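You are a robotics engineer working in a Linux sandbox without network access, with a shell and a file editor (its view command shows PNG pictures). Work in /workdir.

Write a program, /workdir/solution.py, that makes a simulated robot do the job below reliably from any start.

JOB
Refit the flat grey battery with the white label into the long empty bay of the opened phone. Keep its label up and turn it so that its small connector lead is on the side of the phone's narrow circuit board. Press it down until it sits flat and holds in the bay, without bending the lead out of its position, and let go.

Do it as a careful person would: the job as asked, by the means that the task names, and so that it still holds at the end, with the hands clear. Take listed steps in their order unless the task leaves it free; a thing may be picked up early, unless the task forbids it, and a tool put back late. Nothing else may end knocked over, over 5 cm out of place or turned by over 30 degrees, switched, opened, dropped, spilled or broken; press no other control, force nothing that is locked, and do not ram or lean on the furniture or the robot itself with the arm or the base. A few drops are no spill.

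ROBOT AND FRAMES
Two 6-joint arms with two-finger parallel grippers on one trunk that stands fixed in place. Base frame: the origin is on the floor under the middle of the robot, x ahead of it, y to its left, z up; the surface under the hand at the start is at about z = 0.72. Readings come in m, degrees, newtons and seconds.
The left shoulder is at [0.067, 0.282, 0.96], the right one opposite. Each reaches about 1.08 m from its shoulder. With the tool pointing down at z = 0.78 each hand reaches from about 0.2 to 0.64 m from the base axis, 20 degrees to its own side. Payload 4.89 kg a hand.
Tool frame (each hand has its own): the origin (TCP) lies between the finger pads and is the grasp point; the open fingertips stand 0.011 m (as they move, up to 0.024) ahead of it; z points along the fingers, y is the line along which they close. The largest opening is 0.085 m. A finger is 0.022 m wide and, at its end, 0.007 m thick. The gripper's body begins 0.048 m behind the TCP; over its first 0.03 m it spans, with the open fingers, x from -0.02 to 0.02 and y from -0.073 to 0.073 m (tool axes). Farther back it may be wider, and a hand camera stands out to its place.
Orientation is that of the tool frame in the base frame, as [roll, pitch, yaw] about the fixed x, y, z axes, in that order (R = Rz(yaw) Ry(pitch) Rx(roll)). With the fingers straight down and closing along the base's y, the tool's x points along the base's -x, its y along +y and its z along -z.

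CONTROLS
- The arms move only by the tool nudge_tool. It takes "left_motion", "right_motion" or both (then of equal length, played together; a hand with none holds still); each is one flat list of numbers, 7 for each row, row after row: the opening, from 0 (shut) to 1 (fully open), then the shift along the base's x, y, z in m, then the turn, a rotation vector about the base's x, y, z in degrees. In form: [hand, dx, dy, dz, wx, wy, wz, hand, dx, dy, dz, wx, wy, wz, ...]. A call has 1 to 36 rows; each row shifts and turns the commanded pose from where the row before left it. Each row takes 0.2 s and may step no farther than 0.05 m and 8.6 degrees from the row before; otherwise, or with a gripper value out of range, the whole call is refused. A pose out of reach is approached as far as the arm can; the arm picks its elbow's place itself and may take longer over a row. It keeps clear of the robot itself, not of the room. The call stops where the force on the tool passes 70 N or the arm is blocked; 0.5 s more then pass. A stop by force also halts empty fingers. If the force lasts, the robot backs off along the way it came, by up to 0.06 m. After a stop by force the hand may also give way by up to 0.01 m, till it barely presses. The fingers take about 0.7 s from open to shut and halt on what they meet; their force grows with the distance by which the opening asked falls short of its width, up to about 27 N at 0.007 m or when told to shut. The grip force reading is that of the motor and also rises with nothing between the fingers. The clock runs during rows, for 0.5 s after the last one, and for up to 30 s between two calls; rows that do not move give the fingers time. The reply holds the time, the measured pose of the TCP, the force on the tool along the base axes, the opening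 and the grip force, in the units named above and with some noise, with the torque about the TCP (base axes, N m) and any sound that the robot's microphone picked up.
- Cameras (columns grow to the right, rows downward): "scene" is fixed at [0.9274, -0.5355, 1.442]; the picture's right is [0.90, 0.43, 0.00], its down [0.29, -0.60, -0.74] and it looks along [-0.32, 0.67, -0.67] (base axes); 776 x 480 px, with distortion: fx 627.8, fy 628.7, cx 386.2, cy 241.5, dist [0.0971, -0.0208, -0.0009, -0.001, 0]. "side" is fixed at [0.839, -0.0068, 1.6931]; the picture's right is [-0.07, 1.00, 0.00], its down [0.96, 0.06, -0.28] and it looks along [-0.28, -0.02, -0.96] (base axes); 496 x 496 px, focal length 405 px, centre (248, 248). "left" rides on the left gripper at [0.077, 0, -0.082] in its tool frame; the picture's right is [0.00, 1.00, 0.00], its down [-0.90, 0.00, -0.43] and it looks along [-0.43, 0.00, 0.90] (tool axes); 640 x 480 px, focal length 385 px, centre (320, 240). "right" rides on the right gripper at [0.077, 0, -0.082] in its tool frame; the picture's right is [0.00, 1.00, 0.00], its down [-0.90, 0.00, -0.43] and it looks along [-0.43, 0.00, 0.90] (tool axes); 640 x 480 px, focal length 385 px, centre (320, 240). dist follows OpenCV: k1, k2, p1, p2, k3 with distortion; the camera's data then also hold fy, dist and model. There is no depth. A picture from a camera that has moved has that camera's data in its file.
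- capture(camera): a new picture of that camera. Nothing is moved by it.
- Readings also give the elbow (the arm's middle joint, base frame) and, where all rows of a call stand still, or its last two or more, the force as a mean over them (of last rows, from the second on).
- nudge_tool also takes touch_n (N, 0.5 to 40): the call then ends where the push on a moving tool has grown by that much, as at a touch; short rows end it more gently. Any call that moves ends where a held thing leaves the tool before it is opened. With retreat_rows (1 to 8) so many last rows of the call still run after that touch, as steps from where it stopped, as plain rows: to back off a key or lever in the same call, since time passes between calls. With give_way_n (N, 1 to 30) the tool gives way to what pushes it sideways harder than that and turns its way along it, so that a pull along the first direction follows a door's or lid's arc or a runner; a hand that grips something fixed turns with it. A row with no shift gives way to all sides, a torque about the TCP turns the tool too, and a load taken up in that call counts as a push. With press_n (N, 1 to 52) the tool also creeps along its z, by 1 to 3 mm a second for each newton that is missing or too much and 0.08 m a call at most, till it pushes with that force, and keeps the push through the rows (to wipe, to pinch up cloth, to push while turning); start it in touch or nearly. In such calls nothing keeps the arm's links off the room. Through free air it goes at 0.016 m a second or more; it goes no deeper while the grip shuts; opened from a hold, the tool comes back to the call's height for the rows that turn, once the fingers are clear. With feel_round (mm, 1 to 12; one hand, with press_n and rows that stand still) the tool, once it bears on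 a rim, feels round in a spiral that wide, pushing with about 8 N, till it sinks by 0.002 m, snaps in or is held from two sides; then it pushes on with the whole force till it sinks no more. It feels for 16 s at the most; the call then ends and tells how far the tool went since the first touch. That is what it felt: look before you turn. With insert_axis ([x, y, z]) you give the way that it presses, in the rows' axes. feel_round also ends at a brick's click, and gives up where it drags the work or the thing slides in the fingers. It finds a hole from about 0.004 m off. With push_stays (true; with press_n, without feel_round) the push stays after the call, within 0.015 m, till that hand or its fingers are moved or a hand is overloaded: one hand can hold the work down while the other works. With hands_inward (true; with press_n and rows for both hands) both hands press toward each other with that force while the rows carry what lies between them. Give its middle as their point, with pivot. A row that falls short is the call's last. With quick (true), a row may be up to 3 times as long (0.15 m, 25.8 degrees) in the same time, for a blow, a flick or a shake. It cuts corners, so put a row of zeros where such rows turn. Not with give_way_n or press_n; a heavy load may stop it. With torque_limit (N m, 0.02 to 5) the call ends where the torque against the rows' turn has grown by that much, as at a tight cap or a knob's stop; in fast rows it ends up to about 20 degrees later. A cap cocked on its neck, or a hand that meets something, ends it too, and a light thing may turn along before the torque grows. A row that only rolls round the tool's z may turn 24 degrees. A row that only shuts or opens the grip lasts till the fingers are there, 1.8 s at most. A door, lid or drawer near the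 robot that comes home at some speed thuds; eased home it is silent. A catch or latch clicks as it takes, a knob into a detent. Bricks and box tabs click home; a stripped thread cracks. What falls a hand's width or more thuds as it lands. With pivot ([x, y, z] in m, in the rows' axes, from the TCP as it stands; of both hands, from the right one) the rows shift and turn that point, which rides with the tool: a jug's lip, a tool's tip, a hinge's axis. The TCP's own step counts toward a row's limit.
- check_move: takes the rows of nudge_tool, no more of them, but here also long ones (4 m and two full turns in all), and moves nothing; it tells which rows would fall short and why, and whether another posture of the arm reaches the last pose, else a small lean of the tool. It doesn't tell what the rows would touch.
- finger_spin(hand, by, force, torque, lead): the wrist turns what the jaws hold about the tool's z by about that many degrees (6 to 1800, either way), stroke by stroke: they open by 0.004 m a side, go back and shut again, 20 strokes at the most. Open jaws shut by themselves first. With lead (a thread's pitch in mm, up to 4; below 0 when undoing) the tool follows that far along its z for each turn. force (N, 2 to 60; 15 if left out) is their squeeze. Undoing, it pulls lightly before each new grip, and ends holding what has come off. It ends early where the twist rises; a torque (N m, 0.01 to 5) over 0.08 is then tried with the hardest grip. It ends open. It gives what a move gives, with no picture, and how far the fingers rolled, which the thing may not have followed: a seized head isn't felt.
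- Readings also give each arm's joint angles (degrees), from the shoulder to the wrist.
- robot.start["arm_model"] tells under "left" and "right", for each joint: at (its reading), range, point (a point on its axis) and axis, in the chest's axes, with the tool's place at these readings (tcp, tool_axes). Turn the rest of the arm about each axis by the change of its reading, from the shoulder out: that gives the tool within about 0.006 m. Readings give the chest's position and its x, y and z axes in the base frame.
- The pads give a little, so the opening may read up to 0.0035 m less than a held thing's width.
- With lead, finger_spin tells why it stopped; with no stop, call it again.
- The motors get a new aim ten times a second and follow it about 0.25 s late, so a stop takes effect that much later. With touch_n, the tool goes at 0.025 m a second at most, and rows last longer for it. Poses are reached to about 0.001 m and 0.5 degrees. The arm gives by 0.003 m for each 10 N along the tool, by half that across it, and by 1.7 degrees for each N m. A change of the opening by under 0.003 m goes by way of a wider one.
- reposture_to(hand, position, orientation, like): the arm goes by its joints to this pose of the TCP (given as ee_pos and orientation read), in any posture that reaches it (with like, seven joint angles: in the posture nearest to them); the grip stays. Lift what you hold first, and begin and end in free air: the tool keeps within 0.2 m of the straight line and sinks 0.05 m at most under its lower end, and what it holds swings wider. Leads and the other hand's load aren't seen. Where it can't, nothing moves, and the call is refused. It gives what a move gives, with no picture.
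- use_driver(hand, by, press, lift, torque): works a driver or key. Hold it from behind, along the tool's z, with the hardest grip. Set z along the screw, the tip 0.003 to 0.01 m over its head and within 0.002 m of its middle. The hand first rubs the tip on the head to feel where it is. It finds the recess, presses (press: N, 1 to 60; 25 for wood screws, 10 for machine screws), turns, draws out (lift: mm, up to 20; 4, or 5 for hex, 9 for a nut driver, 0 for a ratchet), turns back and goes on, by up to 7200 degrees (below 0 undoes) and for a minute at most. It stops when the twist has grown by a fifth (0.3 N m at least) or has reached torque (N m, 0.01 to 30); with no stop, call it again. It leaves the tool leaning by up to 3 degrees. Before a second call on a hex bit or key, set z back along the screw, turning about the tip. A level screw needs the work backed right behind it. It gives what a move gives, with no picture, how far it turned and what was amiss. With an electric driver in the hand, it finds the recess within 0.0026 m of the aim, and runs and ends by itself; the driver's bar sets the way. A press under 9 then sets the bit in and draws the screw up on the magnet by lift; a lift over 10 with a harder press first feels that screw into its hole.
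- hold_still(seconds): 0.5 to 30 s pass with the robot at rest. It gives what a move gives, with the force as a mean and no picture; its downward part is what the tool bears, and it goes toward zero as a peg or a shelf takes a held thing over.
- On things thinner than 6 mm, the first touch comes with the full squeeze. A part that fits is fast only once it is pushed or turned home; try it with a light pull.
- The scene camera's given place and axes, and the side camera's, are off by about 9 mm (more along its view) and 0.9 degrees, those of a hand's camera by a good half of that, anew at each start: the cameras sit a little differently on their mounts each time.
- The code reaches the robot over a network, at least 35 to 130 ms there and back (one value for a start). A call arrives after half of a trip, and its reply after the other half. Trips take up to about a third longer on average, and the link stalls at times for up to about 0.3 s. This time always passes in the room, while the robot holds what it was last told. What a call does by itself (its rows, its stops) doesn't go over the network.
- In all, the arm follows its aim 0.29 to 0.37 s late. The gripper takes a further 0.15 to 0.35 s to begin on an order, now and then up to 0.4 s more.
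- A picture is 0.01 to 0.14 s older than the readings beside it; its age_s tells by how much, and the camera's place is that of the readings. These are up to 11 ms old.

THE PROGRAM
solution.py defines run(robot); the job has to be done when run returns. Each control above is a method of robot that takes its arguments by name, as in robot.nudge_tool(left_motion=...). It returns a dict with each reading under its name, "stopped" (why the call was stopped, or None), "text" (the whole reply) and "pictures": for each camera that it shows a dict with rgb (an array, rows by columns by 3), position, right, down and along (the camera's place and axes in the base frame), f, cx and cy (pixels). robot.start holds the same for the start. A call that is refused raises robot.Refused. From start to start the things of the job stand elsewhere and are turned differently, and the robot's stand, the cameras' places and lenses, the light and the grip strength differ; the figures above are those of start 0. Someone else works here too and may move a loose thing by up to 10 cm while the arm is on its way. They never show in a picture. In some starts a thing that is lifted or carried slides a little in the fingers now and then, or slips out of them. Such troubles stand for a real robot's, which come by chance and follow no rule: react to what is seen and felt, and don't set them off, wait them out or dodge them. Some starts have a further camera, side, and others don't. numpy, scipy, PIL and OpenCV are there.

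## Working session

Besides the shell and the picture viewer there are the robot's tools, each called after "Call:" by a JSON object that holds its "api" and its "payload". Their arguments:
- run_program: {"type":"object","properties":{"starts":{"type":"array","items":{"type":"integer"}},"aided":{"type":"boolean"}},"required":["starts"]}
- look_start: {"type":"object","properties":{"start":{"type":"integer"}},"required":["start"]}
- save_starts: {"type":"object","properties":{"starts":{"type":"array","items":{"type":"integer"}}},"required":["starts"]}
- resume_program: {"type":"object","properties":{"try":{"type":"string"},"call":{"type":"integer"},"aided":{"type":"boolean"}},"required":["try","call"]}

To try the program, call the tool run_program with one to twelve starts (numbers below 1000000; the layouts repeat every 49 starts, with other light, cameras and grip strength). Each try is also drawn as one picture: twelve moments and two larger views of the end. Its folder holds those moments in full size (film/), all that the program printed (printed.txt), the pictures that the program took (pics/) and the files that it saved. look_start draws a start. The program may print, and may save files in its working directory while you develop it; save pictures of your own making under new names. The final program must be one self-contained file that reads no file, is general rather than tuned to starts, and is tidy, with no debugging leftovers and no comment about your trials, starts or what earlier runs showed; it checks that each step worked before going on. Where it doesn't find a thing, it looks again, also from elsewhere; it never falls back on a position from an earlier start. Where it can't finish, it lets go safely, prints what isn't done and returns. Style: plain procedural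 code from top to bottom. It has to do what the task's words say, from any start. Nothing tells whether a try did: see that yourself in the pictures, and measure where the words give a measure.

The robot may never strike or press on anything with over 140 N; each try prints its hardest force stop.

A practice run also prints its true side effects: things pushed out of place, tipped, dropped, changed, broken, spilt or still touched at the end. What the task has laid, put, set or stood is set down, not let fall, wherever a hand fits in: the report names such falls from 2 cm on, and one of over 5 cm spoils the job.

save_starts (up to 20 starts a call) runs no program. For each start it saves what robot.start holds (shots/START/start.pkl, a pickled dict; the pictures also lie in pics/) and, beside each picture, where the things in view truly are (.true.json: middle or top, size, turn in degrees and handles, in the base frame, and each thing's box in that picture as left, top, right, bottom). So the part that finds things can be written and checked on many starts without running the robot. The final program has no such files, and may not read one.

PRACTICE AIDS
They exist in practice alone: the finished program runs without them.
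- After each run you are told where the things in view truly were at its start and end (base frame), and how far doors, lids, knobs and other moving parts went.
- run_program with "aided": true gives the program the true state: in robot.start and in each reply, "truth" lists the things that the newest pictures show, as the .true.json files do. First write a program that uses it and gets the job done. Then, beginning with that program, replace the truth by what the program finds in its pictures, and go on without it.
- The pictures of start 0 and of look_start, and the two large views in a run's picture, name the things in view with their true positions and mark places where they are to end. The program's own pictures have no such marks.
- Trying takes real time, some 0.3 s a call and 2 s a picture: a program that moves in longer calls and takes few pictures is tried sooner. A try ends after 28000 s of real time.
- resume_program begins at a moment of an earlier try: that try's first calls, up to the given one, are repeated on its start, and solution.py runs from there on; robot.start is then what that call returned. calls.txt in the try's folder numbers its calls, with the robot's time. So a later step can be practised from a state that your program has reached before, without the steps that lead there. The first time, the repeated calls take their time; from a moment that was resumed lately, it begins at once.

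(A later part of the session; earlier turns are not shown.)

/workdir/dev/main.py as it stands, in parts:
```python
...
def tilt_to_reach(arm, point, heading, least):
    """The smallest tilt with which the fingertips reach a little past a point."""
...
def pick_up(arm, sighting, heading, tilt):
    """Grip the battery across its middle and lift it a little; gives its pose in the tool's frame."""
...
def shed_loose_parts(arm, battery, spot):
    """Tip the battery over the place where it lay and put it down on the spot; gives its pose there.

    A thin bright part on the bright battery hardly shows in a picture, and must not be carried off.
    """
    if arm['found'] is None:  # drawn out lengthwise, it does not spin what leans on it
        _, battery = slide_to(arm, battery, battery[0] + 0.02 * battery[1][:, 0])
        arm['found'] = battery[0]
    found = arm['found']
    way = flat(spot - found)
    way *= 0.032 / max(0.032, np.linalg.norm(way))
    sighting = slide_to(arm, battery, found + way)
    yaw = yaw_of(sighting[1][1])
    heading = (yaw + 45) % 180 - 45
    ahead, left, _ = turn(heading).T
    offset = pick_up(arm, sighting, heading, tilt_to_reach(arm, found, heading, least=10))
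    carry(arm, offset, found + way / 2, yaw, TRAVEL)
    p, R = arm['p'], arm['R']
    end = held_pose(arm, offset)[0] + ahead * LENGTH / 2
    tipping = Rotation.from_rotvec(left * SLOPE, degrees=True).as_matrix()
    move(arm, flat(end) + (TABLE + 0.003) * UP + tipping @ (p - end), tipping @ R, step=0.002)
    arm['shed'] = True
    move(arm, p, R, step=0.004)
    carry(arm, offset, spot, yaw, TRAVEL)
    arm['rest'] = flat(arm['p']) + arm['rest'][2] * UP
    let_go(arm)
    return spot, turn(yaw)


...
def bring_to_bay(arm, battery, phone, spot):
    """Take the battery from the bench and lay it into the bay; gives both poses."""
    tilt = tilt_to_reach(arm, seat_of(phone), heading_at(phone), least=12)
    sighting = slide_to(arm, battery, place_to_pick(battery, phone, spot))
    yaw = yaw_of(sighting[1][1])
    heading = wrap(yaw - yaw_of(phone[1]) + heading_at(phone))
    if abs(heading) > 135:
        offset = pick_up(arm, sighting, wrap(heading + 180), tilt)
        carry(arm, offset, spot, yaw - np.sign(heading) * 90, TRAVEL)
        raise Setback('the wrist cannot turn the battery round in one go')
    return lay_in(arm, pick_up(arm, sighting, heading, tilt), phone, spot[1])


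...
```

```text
truly, at the start (base frame, m): opened phone middle [0.855, -0.009, 0.723], turned -10.0 degrees; alcohol bottle cap middle [0.35, -0.1, 0.822], turned 90.0 degrees; sealed cleaner tin middle [0.679, 0.173, 0.788], turned 83.0 degrees; lamp lower arm middle [0.789, 0.308, 0.942], turned to -0.0 degrees (shut -15.0, open 35.0); phone display middle [0.727, 0.167, 0.792], turned 173.0 degrees; glass screen guard middle [0.602, 0.271, 0.72], turned 142.0 degrees; alcohol bottle middle [0.35, -0.1, 0.766], turned 90.0 degrees; white wiping rag middle [0.693, 0.313, 0.724], its own corners [[0.693, 0.214, 0.721], [0.629, 0.306, 0.721], [0.696, 0.407, 0.721], [0.631, 0.321, 0.723]], 58% lying open; nipper handle middle [0.737, 0.24, 0.728], turned to -0.0 degrees (shut 0.0, open 28.0); navy curtain middle [0.574, -0.382, 1.033], its own corners [[0.554, -0.549, 0.153], [0.583, -0.208, 0.154], [0.587, -0.205, 1.91], [0.569, -0.55, 1.91]], 2% lying open; lamp swivel middle [0.768, 0.338, 0.767], turned to -0.0 degrees (shut -70.0, open 70.0); plastic spudger middle [0.45, 0.3, 0.723], turned 90.0 degrees; black flex board middle [0.758, 0.236, 0.721], turned 90.0 degrees; steel nippers middle [0.761, 0.22, 0.723], turned 90.0 degrees; repair book cover middle [0.595, 0.438, 0.734], turned to -0.0 degrees (shut 0.0, open 180.0); repair book middle [0.595, 0.438, 0.727], turned 86.0 degrees
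truly, at the end (base frame, m): opened phone middle [0.855, -0.009, 0.723], turned -10.0 degrees; alcohol bottle cap middle [0.35, -0.1, 0.822], turned 90.0 degrees; phone display middle [0.727, 0.167, 0.792], turned 173.0 degrees; toothpick pot cap middle [0.709, -0.126, 0.784], turned 90.0 degrees; sealed cleaner tin middle [0.679, 0.173, 0.788], turned 83.0 degrees; board screw middle [0.788, 0.018, 0.724], turned -10.0 degrees; board screw middle [0.784, -0.022, 0.724], turned -10.0 degrees; board screw middle [0.794, -0.016, 0.725], turned -10.0 degrees; toothpick middle [0.705, -0.115, 0.753], turned 90.0 degrees; toothpick middle [0.718, -0.119, 0.753], turned 90.0 degrees; battery cover middle [0.768, 0.09, 0.72], turned -24.0 degrees; toothpick middle [0.704, -0.122, 0.753], turned 90.0 degrees; toothpick middle [0.719, -0.127, 0.753], turned 90.0 degrees; alcohol bottle middle [0.35, -0.1, 0.766], turned 90.0 degrees; toothpick middle [0.7, -0.129, 0.753], turned 90.0 degrees; toothpick middle [0.706, -0.13, 0.753], turned 90.0 degrees
truly, parts that move: lamp lower arm turns from -15 (shut) to 35 (open) degrees: -0 at the start, -0 to -0 on the way, -0 at the end; nipper handle turns from 0 (shut) to 28 (open) degrees: -0 at the start, -0 to -0 on the way, -0 at the end; lamp swivel turns from -70 (shut) to 70 (open) degrees: -0 at the start, -0 to -0 on the way, -0 at the end; repair book cover turns from 0 (shut) to 180 (open) degrees: -0 at the start, -0 to -0 on the way, -0 at the end; parts case handle turns from 0 (shut) to 178 (open) degrees: -0 at the start, -0 to -0 on the way, -0 at the end; parts case lid turns from 0 (shut) to 100 (open) degrees: -0 at the start, -0 to -0 on the way, -0 at the end; phone battery lead turns from 0 (shut) to 95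 (open) degrees: -0 at the start, -0 to -0 on the way, -0 at the end; driver swivel cap turns from 0 (shut) to 360 (open) degrees: 0 at the start, 0 to 0 on the way, 0 at the end
Done: the battery sits in the bay.

start 35: the program ran to its end; ended at 147 s after 108 calls; force stops 0; side effects: none; picture: runs/032_start35/film.png
truly, at the start (base frame, m): opened phone middle [0.926, -0.011, 0.723], turned -179.0 degrees; alcohol bottle cap middle [0.4, -0.1, 0.822], turned 90.0 degrees; lamp lower arm middle [0.839, 0.308, 0.942], turned to -0.0 degrees (shut -15.0, open 35.0); alcohol bottle middle [0.4, -0.1, 0.766], turned 90.0 degrees; sealed cleaner tin middle [0.729, 0.173, 0.788], turned 83.0 degrees; navy curtain middle [0.624, -0.382, 1.033], its own corners [[0.604, -0.549, 0.153], [0.633, -0.208, 0.154], [0.637, -0.205, 1.91], [0.619, -0.55, 1.91]], 2% lying open; phone display middle [0.777, 0.167, 0.792], turned 173.0 degrees; glass screen guard middle [0.652, 0.271, 0.72], turned 142.0 degrees; toothpick pot cap middle [0.759, -0.126, 0.784], turned 90.0 degrees; lamp swivel middle [0.818, 0.338, 0.767], turned to -0.0 degrees (shut -70.0, open 70.0); white wiping rag middle [0.743, 0.313, 0.724], its own corners [[0.743, 0.214, 0.721], [0.679, 0.306, 0.721], [0.746, 0.407, 0.721], [0.681, 0.321, 0.723]], 58% lying open; toothpick middle [0.75, -0.129, 0.753], turned 90.0 degrees; toothpick middle [0.756, -0.13, 0.753], turned 90.0 degrees; toothpick middle [0.754, -0.122, 0.753], turned 90.0 degrees; parts case handle middle [0.415, 0.05, 0.806], turned to -0.0 degrees (shut 0.0, open 178.0); toothpick middle [0.755, -0.115, 0.753], turned 90.0 degrees
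truly, at the end (base frame, m): opened phone middle [0.927, -0.011, 0.723], turned -178.0 degrees; alcohol bottle cap middle [0.4, -0.1, 0.822], turned 90.0 degrees; alcohol bottle middle [0.4, -0.1, 0.766], turned 90.0 degrees; toothpick pot cap middle [0.759, -0.126, 0.784], turned 90.0 degrees; sealed cleaner tin middle [0.729, 0.173, 0.788], turned 83.0 degrees; phone display middle [0.777, 0.167, 0.792], turned 173.0 degrees; toothpick pot middle [0.759, -0.126, 0.752], turned 90.0 degrees; camera bracket middle [0.859, 0.013, 0.725], turned -179.0 degrees; tiny screw middle [0.859, 0.021, 0.725], turned -178.0 degrees; tiny screw middle [0.859, 0.006, 0.725], turned -178.0 degrees; rear camera module middle [0.862, 0.013, 0.723], turned -178.0 degrees; antenna plate middle [0.859, -0.015, 0.725], turned -178.0 degrees; board screw middle [0.866, -0.04, 0.724], turned -178.0 degrees; board screw middle [0.892, 0.005, 0.723], turned -178.0 degrees; parts case handle middle [0.415, 0.05, 0.806], turned to -0.0 degrees (shut 0.0, open 178.0); sim tray middle [0.861, -0.128, 0.746], turned 96.0 degrees
truly, parts that move: lamp lower arm turns from -15 (shut) to 35 (open) degrees: -0 at the start, -0 to -0 on the way, -0 at the end; lamp swivel turns from -70 (shut) to 70 (open) degrees: -0 at the start, -0 to -0 on the way, -0 at the end; parts case handle turns from 0 (shut) to 178 (open) degrees: -0 at the start, -0 to -0 on the way, -0 at the end; parts case lid turns from 0 (shut) to 100 (open) degrees: -0 at the start, -0 to -0 on the way, -0 at the end; parts case latch turns from 0 (shut) to 80 (open) degrees: 0 at the start, 0 to 0 on the way, 0 at the end; lamp upper arm turns from -30 (shut) to 30 (open) degrees: -0 at the start, -0 to -0 on the way, -0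 at the end; nipper handle turns from 0 (shut) to 28 (open) degrees: -0 at the start, -0 to -0 on the way, -0 at the end; phone battery lead turns from 0 (shut) to 95 (open) degrees: -0 at the start, -0 to -0 on the way, -0 at the end
Done: the battery sits in the bay.

start 45: the program ran to its end; ended at 155 s after 110 calls; force stops 0; side effects: none; picture: runs/032_start45/film.png
truly, at the start (base frame, m): opened phone middle [0.945, 0.037, 0.723], turned 180.0 degrees; alcohol bottle cap middle [0.45, -0.05, 0.822], turned 90.0 degrees; navy curtain middle [0.674, -0.332, 1.033], its own corners [[0.654, -0.499, 0.153], [0.683, -0.158, 0.154], [0.687, -0.155, 1.91], [0.669, -0.5, 1.91]], 2% lying open; plastic spudger middle [0.55, 0.35, 0.723], turned 90.0 degrees; glass screen guard middle [0.702, 0.321, 0.72], turned 142.0 degrees; alcohol bottle middle [0.45, -0.05, 0.766], turned 90.0 degrees; repair book cover middle [0.695, 0.488, 0.734], turned to -0.0 degrees (shut 0.0, open 180.0); sealed cleaner tin middle [0.779, 0.223, 0.788], turned 83.0 degrees; repair book middle [0.695, 0.488, 0.727], turned 86.0 degrees; white wiping rag middle [0.793, 0.363, 0.724], its own corners [[0.793, 0.264, 0.721], [0.729, 0.356, 0.721], [0.796, 0.457, 0.721], [0.731, 0.371, 0.723]], 58% lying open; lamp lower arm middle [0.889, 0.358, 0.942], turned to -0.0 degrees (shut -15.0, open 35.0); phone display middle [0.827, 0.217, 0.792], turned 173.0 degrees; teal precision screwdriver middle [0.55, 0.156, 0.728], turned 90.0 degrees; lamp swivel middle [0.868, 0.388, 0.767], turned to -0.0 degrees (shut -70.0, open 70.0); nipper handle middle [0.837, 0.29, 0.728], turned to -0.0 degrees (shut 0.0, open 28.0); parts case handle middle [0.465, 0.1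, 0.806], turned to -0.0 degrees (shut 0.0, open 178.0)
truly, at the end (base frame, m): opened phone middle [0.945, 0.037, 0.723], turned 180.0 degrees; toothpick pot cap middle [0.809, -0.076, 0.784], turned 90.0 degrees; alcohol bottle cap middle [0.45, -0.05, 0.822], turned 90.0 degrees; toothpick pot middle [0.809, -0.076, 0.752], turned 90.0 degrees; alcohol bottle middle [0.45, -0.05, 0.766], turned 90.0 degrees; sealed cleaner tin middle [0.779, 0.223, 0.788], turned 83.0 degrees; antenna plate middle [0.878, 0.035, 0.725], turned 180.0 degrees; tiny screw middle [0.878, 0.056, 0.725], turned 180.0 degrees; camera bracket middle [0.878, 0.063, 0.725], turned 180.0 degrees; board screw middle [0.883, 0.01, 0.724], turned 180.0 degrees; tiny screw middle [0.879, 0.071, 0.725], turned 180.0 degrees; rear camera module middle [0.881, 0.063, 0.723], turned 180.0 degrees; phone display middle [0.827, 0.217, 0.792], turned 173.0 degrees; driver swivel cap middle [0.55, 0.087, 0.726], turned to 0.0 degrees (shut 0.0, open 360.0); sim tray middle [0.911, -0.078, 0.746], turned 96.0 degrees; board screw middle [0.911, 0.054, 0.723], turned 180.0 degrees
truly, parts that move: repair book cover turns from 0 (shut) to 180 (open) degrees: -0 at the start, -0 to -0 on the way, -0 at the end; lamp lower arm turns from -15 (shut) to 35 (open) degrees: -0 at the start, -0 to -0 on the way, -0 at the end; lamp swivel turns from -70 (shut) to 70 (open) degrees: -0 at the start, -0 to -0 on the way, -0 at the end; nipper handle turns from 0 (shut) to 28 (open) degrees: -0 at the start, -0 to -0 on the way, -0 at the end; parts case handle turns from 0 (shut) to 178 (open) degrees: -0 at the start, -0 to -0 on the way, -0 at the end; driver swivel cap turns from 0 (shut) to 360 (open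) degrees: 0 at the start, 0 to 0 on the way, 0 at the end; parts case latch turns from 0 (shut) to 80 (open) degrees: 0 at the start, 0 to 0 on the way, 0 at the end; parts case lid turns from 0 (shut) to 100 (open) degrees: -0 at the start, -0 to -0 on the way, -0 at the end
Done: the battery sits in the bay.

start 16: the program ran to its end; ended at 199 s after 138 calls; force stops 0; side effects: none; picture: runs/032_start16/film.png
truly, at the start (base frame, m): opened phone middle [0.92, 0.076, 0.723], turned -175.0 degrees; lamp lower arm middle [0.839, 0.358, 0.942], turned to -0.0 degrees (shut -15.0, open 35.0); navy curtain middle [0.624, -0.332, 1.033], its own corners [[0.604, -0.499, 0.153], [0.633, -0.158, 0.154], [0.637, -0.155, 1.91], [0.619, -0.5, 1.91]], 2% lying open; alcohol bottle cap middle [0.4, -0.05, 0.822], turned 90.0 degrees; sealed cleaner tin middle [0.729, 0.223, 0.788], turned 83.0 degrees; phone display middle [0.777, 0.217, 0.792], turned 173.0 degrees; glass screen guard middle [0.652, 0.321, 0.72], turned 142.0 degrees; lamp swivel middle [0.818, 0.388, 0.767], turned to -0.0 degrees (shut -70.0, open 70.0); alcohol bottle middle [0.4, -0.05, 0.766], turned 90.0 degrees; white wiping rag middle [0.743, 0.363, 0.724], its own corners [[0.743, 0.264, 0.721], [0.679, 0.356, 0.721], [0.746, 0.457, 0.721], [0.681, 0.371, 0.723]], 58% lying open; lamp upper arm middle [0.864, 0.304, 1.186], turned to -0.0 degrees (shut -30.0, open 30.0); repair book cover middle [0.645, 0.488, 0.734], turned to -0.0 degrees (shut 0.0, open 180.0); repair book middle [0.645, 0.488, 0.727], turned 86.0 degrees; nipper handle middle [0.787, 0.29, 0.728], turned to -0.0 degrees (shut 0.0, open 28.0); toothpick pot cap middle [0.759, -0.076, 0.784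], turned 90.0 degrees; plastic spudger middle [0.5, 0.35, 0.723], turned 90.0 degrees
truly, at the end (base frame, m): opened phone middle [0.921, 0.076, 0.723], turned -174.0 degrees; toothpick pot cap middle [0.759, -0.076, 0.784], turned 90.0 degrees; toothpick middle [0.755, -0.065, 0.753], turned 90.0 degrees; toothpick middle [0.754, -0.072, 0.753], turned 90.0 degrees; toothpick middle [0.759, -0.073, 0.753], turned 90.0 degrees; toothpick middle [0.768, -0.069, 0.753], turned 90.0 degrees; toothpick middle [0.75, -0.079, 0.753], turned 90.0 degrees; toothpick middle [0.756, -0.08, 0.753], turned 90.0 degrees; toothpick middle [0.769, -0.077, 0.753], turned 90.0 degrees; toothpick pot middle [0.759, -0.076, 0.752], turned 90.0 degrees; toothpick middle [0.769, -0.082, 0.753], turned 90.0 degrees; alcohol bottle cap middle [0.4, -0.05, 0.822], turned 90.0 degrees; toothpick middle [0.764, -0.086, 0.753], turned 90.0 degrees; board screw middle [0.851, 0.045, 0.724], turned -174.0 degrees; antenna plate middle [0.854, 0.067, 0.725], turned -174.0 degrees; phone display middle [0.777, 0.217, 0.792], turned 173.0 degrees
truly, parts that move: lamp lower arm turns from -15 (shut) to 35 (open) degrees: -0 at the start, -0 to -0 on the way, -0 at the end; lamp swivel turns from -70 (shut) to 70 (open) degrees: -0 at the start, -0 to -0 on the way, -0 at the end; lamp upper arm turns from -30 (shut) to 30 (open) degrees: -0 at the start, -0 to -0 on the way, -0 at the end; repair book cover turns from 0 (shut) to 180 (open) degrees: -0 at the start, -0 to -0 on the way, -0 at the end; nipper handle turns from 0 (shut) to 28 (open) degrees: -0 at the start, -0 to -0 on the way, -0 at the end; parts case handle turns from 0 (shut) to 178 (open) degrees: -0 at the start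, -0 to -0 on the way, -0 at the end; phone battery lead turns from 0 (shut) to 95 (open) degrees: -0 at the start, -0 to -0 on the way, -0 at the end; driver swivel cap turns from 0 (shut) to 360 (open) degrees: 0 at the start, 0 to 0 on the way, 0 at the end
Setback: the battery slipped out of the fingers
Done: the battery sits in the bay.

start 18: the program ran to its end; ended at 152 s after 98 calls; force stops 0; side effects: none; picture: runs/032_start18/film.png
truly, at the start (base frame, m): opened phone middle [0.905, 0.062, 0.723], turned -154.0 degrees; lamp lower arm middle [0.839, 0.358, 0.942], turned to -0.0 degrees (shut -15.0, open 35.0); navy curtain middle [0.624, -0.332, 1.033], its own corners [[0.604, -0.499, 0.153], [0.633, -0.158, 0.154], [0.637, -0.155, 1.91], [0.619, -0.5, 1.91]], 2% lying open; repair book cover middle [0.645, 0.488, 0.734], turned to -0.0 degrees (shut 0.0, open 180.0); repair book middle [0.645, 0.488, 0.727], turned 86.0 degrees; glass screen guard middle [0.652, 0.321, 0.72], turned 142.0 degrees; white wiping rag middle [0.743, 0.363, 0.724], its own corners [[0.743, 0.264, 0.721], [0.679, 0.356, 0.721], [0.746, 0.457, 0.721], [0.681, 0.371, 0.723]], 58% lying open; lamp swivel middle [0.818, 0.388, 0.767], turned to -0.0 degrees (shut -70.0, open 70.0); sealed cleaner tin middle [0.729, 0.223, 0.788], turned 83.0 degrees; alcohol bottle cap middle [0.4, -0.05, 0.822], turned 90.0 degrees; plastic spudger middle [0.5, 0.35, 0.723], turned 90.0 degrees; nipper handle middle [0.787, 0.29, 0.728], turned to -0.0 degrees (shut 0.0, open 28.0); phone display middle [0.777, 0.217, 0.792], turned 173.0 degrees; black flex board middle [0.808, 0.286, 0.721], turned 90.0 degrees; desk lamp middle [0.857, 0.377, 0.739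], turned 90.0 degrees; desk lamp cord middle [0.761, 0.577, 0.731]
truly, at the end (base frame, m): opened phone middle [0.905, 0.062, 0.723], turned -154.0 degrees; toothpick pot cap middle [0.759, -0.076, 0.784], turned 90.0 degrees; toothpick middle [0.755, -0.065, 0.753], turned 90.0 degrees; toothpick middle [0.754, -0.072, 0.753], turned 90.0 degrees; alcohol bottle cap middle [0.4, -0.05, 0.822], turned 90.0 degrees; toothpick middle [0.75, -0.079, 0.753], turned 90.0 degrees; toothpick middle [0.756, -0.08, 0.753], turned 90.0 degrees; toothpick pot middle [0.759, -0.076, 0.752], turned 90.0 degrees; toothpick middle [0.769, -0.082, 0.753], turned 90.0 degrees; toothpick middle [0.764, -0.086, 0.753], turned 90.0 degrees; tiny screw middle [0.831, 0.063, 0.725], turned -154.0 degrees; camera bracket middle [0.833, 0.057, 0.725], turned -154.0 degrees; rear camera module middle [0.836, 0.058, 0.723], turned -154.0 degrees; antenna plate middle [0.845, 0.031, 0.725], turned -154.0 degrees; board screw middle [0.862, 0.011, 0.724], turned -154.0 degrees; phone display middle [0.777, 0.217, 0.792], turned 173.0 degrees
truly, parts that move: lamp lower arm turns from -15 (shut) to 35 (open) degrees: -0 at the start, -0 to -0 on the way, -0 at the end; repair book cover turns from 0 (shut) to 180 (open) degrees: -0 at the start, -0 to -0 on the way, -0 at the end; lamp swivel turns from -70 (shut) to 70 (open) degrees: -0 at the start, -0 to -0 on the way, -0 at the end; nipper handle turns from 0 (shut) to 28 (open) degrees: -0 at the start, -0 to -0 on the way, -0 at the end; phone battery lead turns from 0 (shut) to 95 (open) degrees: -0 at the start, -0 to -0 on the way, -0 at the end; parts case handle turns from 0 (shut) to 178 (open) degrees: -0 at the start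, -0 to -0 on the way, -0 at the end; driver swivel cap turns from 0 (shut) to 360 (open) degrees: 0 at the start, 0 to 0 on the way, 0 at the end
Done: the battery sits in the bay.

start 20: the program ran to its end; ended at 147 s after 101 calls; force stops 0; side effects: none; picture: runs/032_start20/film.png
truly, at the start (base frame, m): opened phone middle [0.837, 0.015, 0.723], turned -174.0 degrees; lamp lower arm middle [0.789, 0.308, 0.942], turned to -0.0 degrees (shut -15.0, open 35.0); lamp swivel middle [0.768, 0.338, 0.767], turned to -0.0 degrees (shut -70.0, open 70.0); white wiping rag middle [0.693, 0.313, 0.724], its own corners [[0.693, 0.214, 0.721], [0.629, 0.306, 0.721], [0.696, 0.407, 0.721], [0.631, 0.321, 0.723]], 58% lying open; navy curtain middle [0.574, -0.383, 1.033], its own corners [[0.554, -0.551, 0.153], [0.586, -0.21, 0.154], [0.587, -0.205, 1.91], [0.569, -0.55, 1.91]], 2% lying open; sealed cleaner tin middle [0.679, 0.173, 0.788], turned 83.0 degrees; repair book cover middle [0.595, 0.438, 0.734], turned to -0.0 degrees (shut 0.0, open 180.0); phone display middle [0.727, 0.167, 0.792], turned 173.0 degrees; desk lamp middle [0.807, 0.327, 0.739], turned 90.0 degrees; alcohol bottle cap middle [0.35, -0.1, 0.822], turned 90.0 degrees; repair book middle [0.595, 0.438, 0.727], turned 86.0 degrees; nipper handle middle [0.737, 0.24, 0.728], turned to -0.0 degrees (shut 0.0, open 28.0); glass screen guard middle [0.602, 0.271, 0.72], turned 142.0 degrees; toothpick pot cap middle [0.709, -0.126, 0.784], turned 90.0 degrees; black flex board middle [0.758, 0.236, 0.721], turned 90.0 degrees; steel nippers middle [0.761, 0.22, 0.723], turned 90.0 degrees
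truly, at the end (base frame, m): opened phone middle [0.837, 0.015, 0.723], turned -174.0 degrees; alcohol bottle cap middle [0.35, -0.1, 0.822], turned 90.0 degrees; phone display middle [0.727, 0.167, 0.792], turned 173.0 degrees; toothpick pot cap middle [0.709, -0.126, 0.784], turned 90.0 degrees; tiny screw middle [0.768, 0.026, 0.725], turned -174.0 degrees; camera bracket middle [0.768, 0.033, 0.725], turned -173.0 degrees; tiny screw middle [0.768, 0.04, 0.725], turned -174.0 degrees; antenna plate middle [0.771, 0.005, 0.725], turned -174.0 degrees; rear camera module middle [0.771, 0.033, 0.723], turned -174.0 degrees; sealed cleaner tin middle [0.679, 0.173, 0.788], turned 83.0 degrees; board screw middle [0.779, -0.019, 0.724], turned -174.0 degrees; board screw middle [0.801, 0.028, 0.723], turned -174.0 degrees; toothpick middle [0.705, -0.115, 0.753], turned 90.0 degrees; toothpick middle [0.704, -0.122, 0.753], turned 90.0 degrees; toothpick middle [0.7, -0.129, 0.753], turned 90.0 degrees; toothpick pot middle [0.709, -0.126, 0.752], turned 90.0 degrees
truly, parts that move: lamp lower arm turns from -15 (shut) to 35 (open) degrees: -0 at the start, -0 to -0 on the way, -0 at the end; lamp swivel turns from -70 (shut) to 70 (open) degrees: -0 at the start, -0 to -0 on the way, -0 at the end; repair book cover turns from 0 (shut) to 180 (open) degrees: -0 at the start, -0 to -0 on the way, -0 at the end; nipper handle turns from 0 (shut) to 28 (open) degrees: -0 at the start, -0 to -0 on the way, -0 at the end; lamp upper arm turns from -30 (shut) to 30 (open) degrees: -0 at the start, -0 to -0 on the way, -0 at the end; phone battery lead turns from 0 (shut) to 95 (open) degrees: -0 at the start, -0 to -0 on the way, -0 at the end; parts case handle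 turns from 0 (shut) to 178 (open) degrees: -0 at the start, -0 to -0 on the way, -0 at the end; parts case lid turns from 0 (shut) to 100 (open) degrees: -0 at the start, -0 to -0 on the way, -0 at the end
Done: the battery sits in the bay.

start 21: the program ran to its end; ended at 214 s after 141 calls; force stops 0; side effects: none; picture: runs/032_start21/film.png
truly, at the start (base frame, m): opened phone middle [0.88, 0.006, 0.723], turned 176.0 degrees; lamp lower arm middle [0.839, 0.308, 0.942], turned to -0.0 degrees (shut -15.0, open 35.0); alcohol bottle cap middle [0.4, -0.1, 0.822], turned 90.0 degrees; navy curtain middle [0.624, -0.382, 1.033], its own corners [[0.604, -0.549, 0.153], [0.633, -0.208, 0.154], [0.637, -0.205, 1.91], [0.619, -0.55, 1.91]], 2% lying open; sealed cleaner tin middle [0.729, 0.173, 0.788], turned 83.0 degrees; glass screen guard middle [0.652, 0.271, 0.72], turned 142.0 degrees; alcohol bottle middle [0.4, -0.1, 0.766], turned 90.0 degrees; white wiping rag middle [0.743, 0.313, 0.724], its own corners [[0.743, 0.214, 0.721], [0.679, 0.306, 0.721], [0.746, 0.407, 0.721], [0.681, 0.321, 0.723]], 58% lying open; repair book cover middle [0.645, 0.438, 0.734], turned to -0.0 degrees (shut 0.0, open 180.0); phone display middle [0.777, 0.167, 0.792], turned 173.0 degrees; repair book middle [0.645, 0.438, 0.727], turned 86.0 degrees; lamp swivel middle [0.818, 0.338, 0.767], turned to -0.0 degrees (shut -70.0, open 70.0); plastic spudger middle [0.5, 0.3, 0.723], turned 90.0 degrees; nipper handle middle [0.787, 0.24, 0.728], turned to -0.0 degrees (shut 0.0, open 28.0); black flex board middle [0.808, 0.236, 0.721], turned 90.0 degrees; steel nippers middle [0.811, 0.22, 0.723], turned 90.0 degrees
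truly, at the end (base frame, m): opened phone middle [0.88, 0.005, 0.723], turned 177.0 degrees; alcohol bottle cap middle [0.4, -0.1, 0.822], turned 90.0 degrees; toothpick pot cap middle [0.759, -0.126, 0.784], turned 90.0 degrees; phone display middle [0.777, 0.167, 0.792], turned 173.0 degrees; sealed cleaner tin middle [0.729, 0.173, 0.788], turned 83.0 degrees; antenna plate middle [0.812, 0.007, 0.725], turned 177.0 degrees; camera bracket middle [0.815, 0.035, 0.725], turned 177.0 degrees; rear camera module middle [0.818, 0.035, 0.723], turned 177.0 degrees; alcohol bottle middle [0.4, -0.1, 0.766], turned 90.0 degrees; board screw middle [0.817, -0.018, 0.724], turned 177.0 degrees; toothpick middle [0.769, -0.127, 0.753], turned 90.0 degrees; toothpick pot middle [0.759, -0.126, 0.752], turned 90.0 degrees; toothpick middle [0.769, -0.132, 0.753], turned 90.0 degrees; toothpick middle [0.764, -0.136, 0.753], turned 90.0 degrees; board screw middle [0.847, 0.025, 0.723], turned 177.0 degrees; phone battery middle [0.884, -0.007, 0.723], turned 176.0 degrees
truly, parts that move: lamp lower arm turns from -15 (shut) to 35 (open) degrees: -0 at the start, -0 to -0 on the way, -0 at the end; repair book cover turns from 0 (shut) to 180 (open) degrees: -0 at the start, -0 to -0 on the way, -0 at the end; lamp swivel turns from -70 (shut) to 70 (open) degrees: -0 at the start, -0 to -0 on the way, -0 at the end; nipper handle turns from 0 (shut) to 28 (open) degrees: -0 at the start, -0 to -0 on the way, -0 at the end; phone battery lead turns from 0 (shut) to 95 (open) degrees: -0 at the start, -0 to 3.2 on the way, 0.7 at the end; parts case handle turns from 0 (shut) to 178 (open) degrees: -0 at the start, -0 to -0 on the way, -0 at the end; driver swivel cap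 turns from 0 (shut) to 360 (open) degrees: 0 at the start, 0 to 0 on the way, 0 at the end; parts case latch turns from 0 (shut) to 80 (open) degrees: 0 at the start, 0 to 0 on the way, 0 at the end
Setback: the battery did not come up level
Setback: the battery slipped out of the fingers
Setback: the battery slipped out of the fingers
Done: the battery sits in the bay.

start 22: the program ran to its end; ended at 179 s after 131 calls; force stops 0; side effects: none; picture: runs/032_start22/film.png
truly, at the start (base frame, m): opened phone middle [0.861, 0.024, 0.723], turned -178.0 degrees; lamp lower arm middle [0.789, 0.308, 0.942], turned to -0.0 degrees (shut -15.0, open 35.0); navy curtain middle [0.574, -0.383, 1.033], its own corners [[0.555, -0.551, 0.153], [0.587, -0.209, 0.154], [0.587, -0.205, 1.91], [0.569, -0.55, 1.91]], 2% lying open; alcohol bottle cap middle [0.35, -0.1, 0.822], turned 90.0 degrees; sealed cleaner tin middle [0.679, 0.173, 0.788], turned 83.0 degrees; toothpick pot cap middle [0.709, -0.126, 0.784], turned 90.0 degrees; phone display middle [0.727, 0.167, 0.792], turned 173.0 degrees; glass screen guard middle [0.602, 0.271, 0.72], turned 142.0 degrees; toothpick middle [0.7, -0.129, 0.753], turned 90.0 degrees; toothpick middle [0.706, -0.13, 0.753], turned 90.0 degrees; toothpick middle [0.704, -0.122, 0.753], turned 90.0 degrees; toothpick middle [0.705, -0.115, 0.753], turned 90.0 degrees; toothpick middle [0.714, -0.136, 0.753], turned 90.0 degrees; alcohol bottle middle [0.35, -0.1, 0.766], turned 90.0 degrees; toothpick pot middle [0.709, -0.126, 0.752], turned 90.0 degrees; white wiping rag middle [0.693, 0.313, 0.724], its own corners [[0.693, 0.214, 0.721], [0.629, 0.306, 0.721], [0.696, 0.407, 0.721], [0.631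, 0.321, 0.723]], 58% lying open
truly, at the end (base frame, m): opened phone middle [0.862, 0.024, 0.723], turned -178.0 degrees; alcohol bottle cap middle [0.35, -0.1, 0.822], turned 90.0 degrees; phone display middle [0.727, 0.167, 0.792], turned 173.0 degrees; toothpick pot cap middle [0.709, -0.126, 0.784], turned 90.0 degrees; sealed cleaner tin middle [0.679, 0.173, 0.788], turned 83.0 degrees; antenna plate middle [0.794, 0.019, 0.725], turned -178.0 degrees; tiny screw middle [0.793, 0.04, 0.725], turned -178.0 degrees; board screw middle [0.791, -0.004, 0.724], turned -178.0 degrees; camera bracket middle [0.794, 0.047, 0.725], turned -178.0 degrees; tiny screw middle [0.794, 0.055, 0.725], turned -178.0 degrees; rear camera module middle [0.797, 0.047, 0.723], turned -178.0 degrees; board screw middle [0.801, -0.006, 0.724], turned -178.0 degrees; toothpick middle [0.705, -0.115, 0.753], turned 90.0 degrees; alcohol bottle middle [0.35, -0.1, 0.766], turned 90.0 degrees; toothpick middle [0.709, -0.123, 0.753], turned 90.0 degrees; toothpick middle [0.704, -0.122, 0.753], turned 90.0 degrees
truly, parts that move: lamp lower arm turns from -15 (shut) to 35 (open) degrees: -0 at the start, -0 to -0 on the way, -0 at the end; parts case handle turns from 0 (shut) to 178 (open) degrees: -0 at the start, -0 to -0 on the way, -0 at the end; lamp swivel turns from -70 (shut) to 70 (open) degrees: -0 at the start, -0 to -0 on the way, -0 at the end; parts case lid turns from 0 (shut) to 100 (open) degrees: -0 at the start, -0 to -0 on the way, -0 at the end; nipper handle turns from 0 (shut) to 28 (open) degrees: -0 at the start, -0 to -0 on the way, -0 at the end; repair book cover turns from 0 (shut) to 180 (open) degrees: -0 at the start, -0 to -0 on the way,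 -0 at the end; phone battery lead turns from 0 (shut) to 95 (open) degrees: -0 at the start, -0 to -0 on the way, -0 at the end; driver swivel cap turns from 0 (shut) to 360 (open) degrees: 0 at the start, 0 to 0 on the way, 0 at the end
Setback: the battery slipped out of the fingers
Done: the battery sits in the bay.

start 23: the program ran to its end; ended at 145 s after 101 calls; force stops 0; side effects: none; picture: runs/032_start23/film.png
truly, at the start (base frame, m): opened phone middle [0.873, -0.039, 0.723], turned -171.0 degrees; sealed cleaner tin middle [0.679, 0.123, 0.788], turned 83.0 degrees; phone display middle [0.727, 0.117, 0.792], turned 173.0 degrees; lamp lower arm middle [0.789, 0.258, 0.942], turned to -0.0 degrees (shut -15.0, open 35.0); alcohol bottle cap middle [0.35, -0.15, 0.822], turned 90.0 degrees; glass screen guard middle [0.602, 0.221, 0.72], turned 142.0 degrees; navy curtain middle [0.574, -0.432, 1.033], its own corners [[0.554, -0.599, 0.153], [0.583, -0.258, 0.154], [0.587, -0.255, 1.91], [0.569, -0.6, 1.91]], 2% lying open; toothpick pot cap middle [0.709, -0.176, 0.784], turned 90.0 degrees; nipper handle middle [0.737, 0.19, 0.728], turned to -0.0 degrees (shut 0.0, open 28.0); white wiping rag middle [0.693, 0.263, 0.724], its own corners [[0.693, 0.164, 0.721], [0.629, 0.256, 0.721], [0.696, 0.357, 0.721], [0.631, 0.271, 0.723]], 58% lying open; alcohol bottle middle [0.35, -0.15, 0.766], turned 90.0 degrees; toothpick middle [0.704, -0.172, 0.753], turned 90.0 degrees; steel nippers middle [0.761, 0.17, 0.723], turned 90.0 degrees; lamp swivel middle [0.768, 0.288, 0.767], turned to -0.0 degrees (shut -70.0, open 70.0); plastic spudger middle [0.45, 0.25, 0.723], turned 90.0 degrees; black flex board middle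 [0.758, 0.186, 0.721], turned 90.0 degrees
truly, at the end (base frame, m): opened phone middle [0.873, -0.039, 0.723], turned -171.0 degrees; phone display middle [0.727, 0.117, 0.792], turned 173.0 degrees; sealed cleaner tin middle [0.679, 0.123, 0.788], turned 83.0 degrees; alcohol bottle cap middle [0.35, -0.15, 0.822], turned 90.0 degrees; camera bracket middle [0.803, -0.024, 0.725], turned -171.0 degrees; rear camera module middle [0.806, -0.024, 0.723], turned -171.0 degrees; antenna plate middle [0.807, -0.052, 0.725], turned -171.0 degrees; alcohol bottle middle [0.35, -0.15, 0.766], turned 90.0 degrees; black mini screwdriver middle [0.818, 0.116, 0.724], turned 58.0 degrees; steel probe middle [0.812, 0.095, 0.722], turned 60.0 degrees; opening pick middle [0.822, 0.083, 0.72], turned 78.0 degrees; board screw middle [0.837, -0.027, 0.723], turned -171.0 degrees; toothpick pot cap middle [0.709, -0.176, 0.784], turned 90.0 degrees; board screw middle [0.817, -0.076, 0.724], turned -171.0 degrees; suction cup middle [0.775, 0.149, 0.726], turned 90.0 degrees; cleaning toothbrush middle [0.813, 0.134, 0.725], turned -120.0 degrees
truly, parts that move: lamp lower arm turns from -15 (shut) to 35 (open) degrees: -0 at the start, -0 to -0 on the way, -0 at the end; nipper handle turns from 0 (shut) to 28 (open) degrees: -0 at the start, -0 to -0 on the way, -0 at the end; lamp swivel turns from -70 (shut) to 70 (open) degrees: -0 at the start, -0 to -0 on the way, -0 at the end; parts case handle turns from 0 (shut) to 178 (open) degrees: -0 at the start, -0 to -0 on the way, -0 at the end; parts case lid turns from 0 (shut) to 100 (open) degrees: -0 at the start, -0 to -0 on the way, -0 at the end; phone battery lead turns from 0 (shut) to 95 (open) degrees: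 -0 at the start, -0 to -0 on the way, -0 at the end; parts case latch turns from 0 (shut) to 80 (open) degrees: 0 at the start, 0 to 0 on the way, 0 at the end; driver swivel cap turns from 0 (shut) to 360 (open) degrees: 0 at the start, 0 to 0 on the way, 0 at the end
Done: the battery sits in the bay.
```

```bash
cd /workdir; grep -n -B28 -A4 "met nothing" runs/032_start34/trace.txt | cut -c1-190; grep -n "OBJ tooth" -B3 runs/032_start34/trace.txt | cut -c1-190; for r in runs/032_*; do echo $r $(grep -c "OBJ tooth" $r/trace.txt) $(grep -c "OBJ phone display" $r/trace.txt) $(grep -c "OBJ battery cover" $r/trace.txt) $(grep -c snap $r/trace.txt); done
```

```text
13- 16.1 d [  97.7  -52.9 -117.2]  -> [817.7 -32.7 805.5] [0.1, -179.9] F [-0.1, -0.3, 0.8] o 0.0001  
14-   OBJ toothpick pot ([0.809, -0.176, 0.752], 90.0, 0)
15-   #2 B 0.82/0.50 [818.6 -32.4 717.2] yaw -89.9 sl 0.4 err [-1.4 -2.4 -2.8] 0.1 (0.3s)
16-   SLIDE at [818.6 -53.5 717.3] way [ -0.5 -21.    0. ] twist 0.0
17- 18.6 d [  0.8 -21.1 -39. ]  -> [818.6 -53.7 765.5] [0.0, -179.9] F [0.1, 0.4, 0.2] o 0.0001  
18- 23.2 d [  0.   0. -26.] {'touch_n': 2.5} -> [820.5 -54.9 747.5] [0.0, -179.9] F [-1.0, 0.3, 0.5] o 0.0001 stopped in row 20 (left hand): TOUCH b 
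19- 26.9 d [ -0.5 -21.    0. ] {'press_n': 4} -> [820.1 -74.8 747.2] [0.1, -179.9] F [-0.2, 2.0, 4.8] o 0.0001  
20- 28.0 d [ 0.  0. 15.]  -> [820.  -75.9 761. ] [0.0, -179.9] F [0.1, 0.3, -0.5] o 0.0001  
21- 29.1 d [-1.9 22.4 43.2]  -> [817.8 -52.9 803.5] [0.2, 179.7] F [0.4, 0.8, 0.6] o 0.0001  
22-   #3 B 0.89/0.51 [818.5 -52.3 717. ] yaw -89.9 sl 0.7 err [-1.5 -2.3 -3. ] 0.1 (0.3s)
23-   tilt 0
24- 31.5 d [0.4 0.8 0.3]  -> [818.2 -52.  804.1] [-0.3, -179.8] F [-0.1, -0.7, -0.1] o 0.0001  
25-   #4 B 0.84/0.50 [818.4 -52.2 717.1] yaw -90.0 sl 0.6 err [-1.6 -2.2 -2.9] 0.0 (0.3s)
26-   SLIDE at [818.4 -47.8 717. ] way [-31.6   4.3  -0. ] twist 0.0
27- 34.4 d [  0.1   4.3 -37.9]  -> [819.  -48.4 764.7] [0.2, -179.9] F [-0.2, 0.2, 0.3] o 0.0001  
28- 39.3 d [  0.   0. -26.] {'touch_n': 2.5} -> [819.1 -48.2 747.5] [0.2, -179.9] F [-0.5, 0.5, 0.9] o 0.0001 stopped in row 21 (left hand): TOUCH b 
29- 43.5 d [-31.5   4.3   0. ] {'press_n': 4} -> [786.5 -44.8 747.5] [-0.1, -179.8] F [0.1, -0.3, 2.4] o 0.0001  
30- 44.6 d [ 0.  0. 15.]  -> [786.2 -43.8 761.9] [-0.1, -179.8] F [1.1, -0.3, 0.4] o 0.0001  
31- 45.9 d [ 0.6 -4.1 42.3]  -> [786.6 -46.6 803.4] [-0.1, 179.7] F [0.1, 0.1, -0.2] o 0.0001  
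32-   #5 B 0.98/0.26 [788.  -48.8 717.3] yaw -89.9 sl 0.4 err [-2.  -2.8 -2.7] 0.1 (0.2s)
33-   tilt 26
34- 51.9 d [  1.4  -4.9 -11. ]  -> [787.7 -51.5 792.9] [24.7, -95.8] F [0.2, -0.4, 0.5] o 0.0561  
35-   #6 B 0.99/0.22 [790.9 -46.7 716.8] yaw -90.2 sl 0.5 err [ 0.9 -0.7 -3.2] -0.2 (0.2s)
36-   lens [ 2.   2.1 -2.1]
37- 54.4 d [  1.2   1.9 -30.1]  -> [787.5 -49.5 776.9] [25.3, -93.2] F [-0.9, 0.1, -0.2] o 0.0561  
38-   #7 B 0.99/0.19 [788.7 -46.7 720.3] yaw -90.2 sl 0.6 err [-1.3 -0.7  0.3] -0.2 (0.2s)
39- 56.8 d [  1.1  -0.1 -24.2]  -> [786.6 -49.2 763. ] [25.4, -91.6] F [0.1, 0.0, -0.1] o 0.0561  
40- 60.8 d [  0.   0. -16.] {'touch_n': 2.5} -> [786.6 -48.1 748.7] [25.5, -91.6] F [-0.1, 0.4, -0.4] o 0.0561  
41:Setback: the fingertips met nothing
42- 62.9 d [ 0.  0. 60.]  -> [785.3 -46.6 807.6] [25.3, -91.6] F [-0.4, 0.1, -0.3] o 0.0561  
43- 66.9 d [-155.3   66.6  152.4]  -> [631.2  19.2 960.2] [0.5, 180.0] F [0.0, 0.2, 0.1] o 0.0561  
44- 68.2 d [0. 0. 0.]  -> [631.4  19.1 960.2] [-0.1, -180.0] F [0.2, 0.0, 0.8] o 0.0852  
45-   #8 B 0.89/0.49 [787.2 -47.9 721.5] yaw -89.5 sl 0.5 err [-2.8 -1.9  1.5] 0.5 (1.5s)
11-   misfit [-134.4   17.8] -97.00 deg, worst 223.09, dz 1.8, slant 0.5
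12-   tilt 0
13- 16.1 d [  97.7  -52.9 -117.2]  -> [817.7 -32.7 805.5] [0.1, -179.9] F [-0.1, -0.3, 0.8] o 0.0001  
14:   OBJ toothpick pot ([0.809, -0.176, 0.752], 90.0, 0)
--
51-   misfit [-164.    -1.8] -97.23 deg, worst 252.95, dz 3.5, slant 0.9
52-   tilt 0
53- 78.7 d [  69.   -68.7 -115.1]  -> [790.4 -48.9 804.4] [0.0, -179.9] F [0.2, 0.8, 0.8] o 0.0  
54:   OBJ toothpick pot ([0.81, -0.177, 0.752], 90.0, 0)
runs/032_start16 1 1 0 1
runs/032_start18 1 1 0 1
runs/032_start20 1 1 0 1
runs/032_start21 1 1 1 1
runs/032_start22 1 1 0 1
runs/032_start23 1 1 0 1
runs/032_start25 1 1 1 1
runs/032_start29 1 1 0 1
runs/032_start32 1 1 1 1
runs/032_start34 2 1 0 1
runs/032_start35 1 1 0 1
runs/032_start45 1 1 0 1
```

```bash
cd /workdir; sed -n 53,85p runs/032_start34/trace.txt | cut -c1-170; grep -h "tilt" runs/032_start*/trace.txt | sort | uniq -c; cat dev/reach.py | head -40
```

```text
 78.7 d [  69.   -68.7 -115.1]  -> [790.4 -48.9 804.4] [0.0, -179.9] F [0.2, 0.8, 0.8] o 0.0  
   OBJ toothpick pot ([0.81, -0.177, 0.752], 90.0, 0)
   #10 B 0.98/0.28 [788.9 -46.8 720.1] yaw -89.9 sl 0.5 err [-1.1 -0.8  0.1] 0.1 (0.2s)
   tilt 10
 84.1 d [ -1.6   5.3 -12.9]  -> [788.1 -44.3 792.1] [9.6, -89.8] F [0.0, -0.6, 0.2] o 0.0564  
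   #11 B 1.00/0.27 [788.8 -46.9 720. ] yaw -90.1 sl 0.7 err [-1.2 -0.9 -0. ] -0.1 (0.2s)
   lens [ 1.9  2.1 -2.1]
 86.6 d [  0.9   0.7 -30.5]  -> [788.9 -43.8 762.9] [10.1, -89.9] F [-0.6, 1.3, 0.3] o 0.0564  
   #12 B 1.00/0.19 [788.6 -46.8 720.1] yaw -90.1 sl 0.5 err [-1.4 -0.8  0.1] -0.1 (0.2s)
 88.9 d [ -0.3   0.4 -11.6]  -> [788.2 -42.8 750.4] [10.1, -90.3] F [0.0, -0.5, 1.1] o 0.0564  
 91.9 d [  0.   0. -16.] {'touch_n': 2.5} -> [788.3 -43.2 741.4] [10.1, -90.4] F [-1.0, 0.3, 0.6] o 0.0564 stopped in row 12 (left hand): TOUCH b 
 92.8 d [0.  0.  1.2]  -> [788.2 -43.2 742.2] [10.1, -90.4] F [0.1, -0.7, -0.8] o 0.0564  
 94.1 d [0. 0. 0.]  -> [788.5 -43.5 743.2] [10.1, -90.4] F [-0.9, 0.4, 3.4] o 0.0467  
 95.3 d [ 0.  0. 15.]  -> [788.6 -42.2 757.2] [10.1, -90.4] F [0.9, -0.9, -0.6] o 0.0467  
   #13 B 0.94/0.20 [787.8 -45.1 733.4] yaw -90.2 sl 0.4 err [-1.2 -0.1 -0.6] -0.2 (0.2s)
 97.6 d [14.9 -5.   1.3]  -> [803.5 -48.7 758.4] [10.1, -89.9] F [0.0, 0.4, -0.9] o 0.0467  
100.5 d [-0.  18.3 12. ]  -> [803.1 -29.7 771.5] [-19.1, -90.0] F [-0.1, -0.4, 0.3] o 0.0467  
102.4 d [  0.4 -19.  -13.1]  -> [803.2 -48.6 758.4] [10.3, -89.9] F [-0.7, 0.4, -1.6] o 0.0467  
104.4 d [-105.2   15.8   -0.2]  -> [697.3 -33.5 757.7] [10.2, -90.0] F [-0.5, 0.0, -0.7] o 0.0467  
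105.3 d [0.  0.  0.5]  -> [697.5 -33.5 757.6] [10.2, -90.0] F [0.3, 0.3, -0.3] o 0.0467  
106.1 d [0. 0. 0.]  -> [697.5 -33.5 757.6] [10.2, -90.0] F [-0.9, -0.1, 0.2] o 0.0467  
107.0 d [-0.2  0.   0. ]  -> [698.3 -33.3 758.3] [10.2, -90.0] F [0.5, 0.4, -0.3] o 0.0467  
110.7 d [ -1.   -0.2 -14.1] {'touch_n': 2.5} -> [697.1 -32.4 743.8] [10.2, -90.0] F [0.0, -0.4, -0.1] o 0.0467  
112.0 d [0. 0. 0.]  -> [697.1 -32.4 743.8] [10.2, -90.0] F [-0.1, 0.3, -0.2] o 0.0561  
114.0 d [ 0.  0. 60.]  -> [697.4 -32.  804.6] [10.1, -90.0] F [0.4, 0.2, -0.7] o 0.0561  
   tilt 26
   misfit [-255.3   -0.4] -96.96 deg, worst 343.93, dz 1.9, slant 0.3
   tilt 0
118.7 d [-0.2 -3.8 -0.4]  -> [697.  -36.2 804.9] [0.3, -179.9] F [0.0, -0.6, -0.3] o 0.0  
   #14 B 0.98/0.26 [696.4 -36.1 720.1] yaw -89.6 sl 0.2 err [-0.6 -0.1  0.1] 0.4 (0.2s)
124.0 d [ -0.5  -2.9 -12.1]  -> [696.  -40.1 792.3] [26.1, -89.7] F [-0.2, 0.4, 0.2] o 0.0559  
   #15 B 1.00/0.23 [696.3 -35.9 720.4] yaw -89.9 sl 0.5 err [-0.7  0.1  0.4] 0.1 (0.2s)
126.5 d [  0.2   1.1 -29.5]  -> [697.3 -38.7 762.7] [26.0, -90.0] F [0.3, 0.4, -0.1] o 0.0559  
     40    tilt 0
     13    tilt 10
     20    tilt 12
      2    tilt 20
      2    tilt 22
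      1    tilt 24
      6    tilt 26
from kin import *
import json,glob
for i in range(49):
    T={}
    for f in glob.glob(f'../shots/{i}/pics/*.true.json'):
        for t in json.load(open(f))['things']: T[t['name']]=t
    ph=T['opened phone']; c=np.array(ph['centre']); yaw=ph['yaw']
    head=(yaw+90)%180-90
    bay=c+0.012*np.array([-np.sin(np.radians(yaw)),np.cos(np.radians(yaw)),0])
    out=[]
    for tilt in (0,10,15,20,25,30):
        R=tool(head,tilt)
        p=bay+[0,0,0.005]-0.021*R[:,2]
        q,e=ik(p,R,[17,60,0,40,110,90,0])
        P=fk(q,pts=True)[2]
        out.append(f"{tilt}: "+(f"el{q[3]:3.0f} z{P[4][2]:.3f} j6 {q[6]:3.0f}" if e<1e-4 else f"-- {e*1000:3.0f}mm         "))
    print(i,f"{head:4.0f}",' | '.join(out))
```

```bash
cd /workdir; python - <<'EOF'
s = open('dev/main.py').read()
s = s.replace('''    if arm['found'] is None:  # drawn out lengthwise, it does not spin what leans on it
''','''    if arm['found'] is None:
        # Drawn out lengthwise first, the battery does not spin a part that leans on it.
''')
s = s.replace("pick_up(arm, sighting, heading, tilt_to_reach(arm, found, heading, least=10))", "pick_up(arm, sighting, heading, tilt=10)")
open('dev/main.py','w').write(s)
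EOF
cat dev/main.py dev/debug_tail.py | sed 's/if abs(heading) > 135:/if abs(heading) > 80:/' > solution.py; grep -n "abs(heading) >" solution.py dev/main.py
```

```text
solution.py:609:    if abs(heading) > 80:
dev/main.py:609:    if abs(heading) > 135:
```

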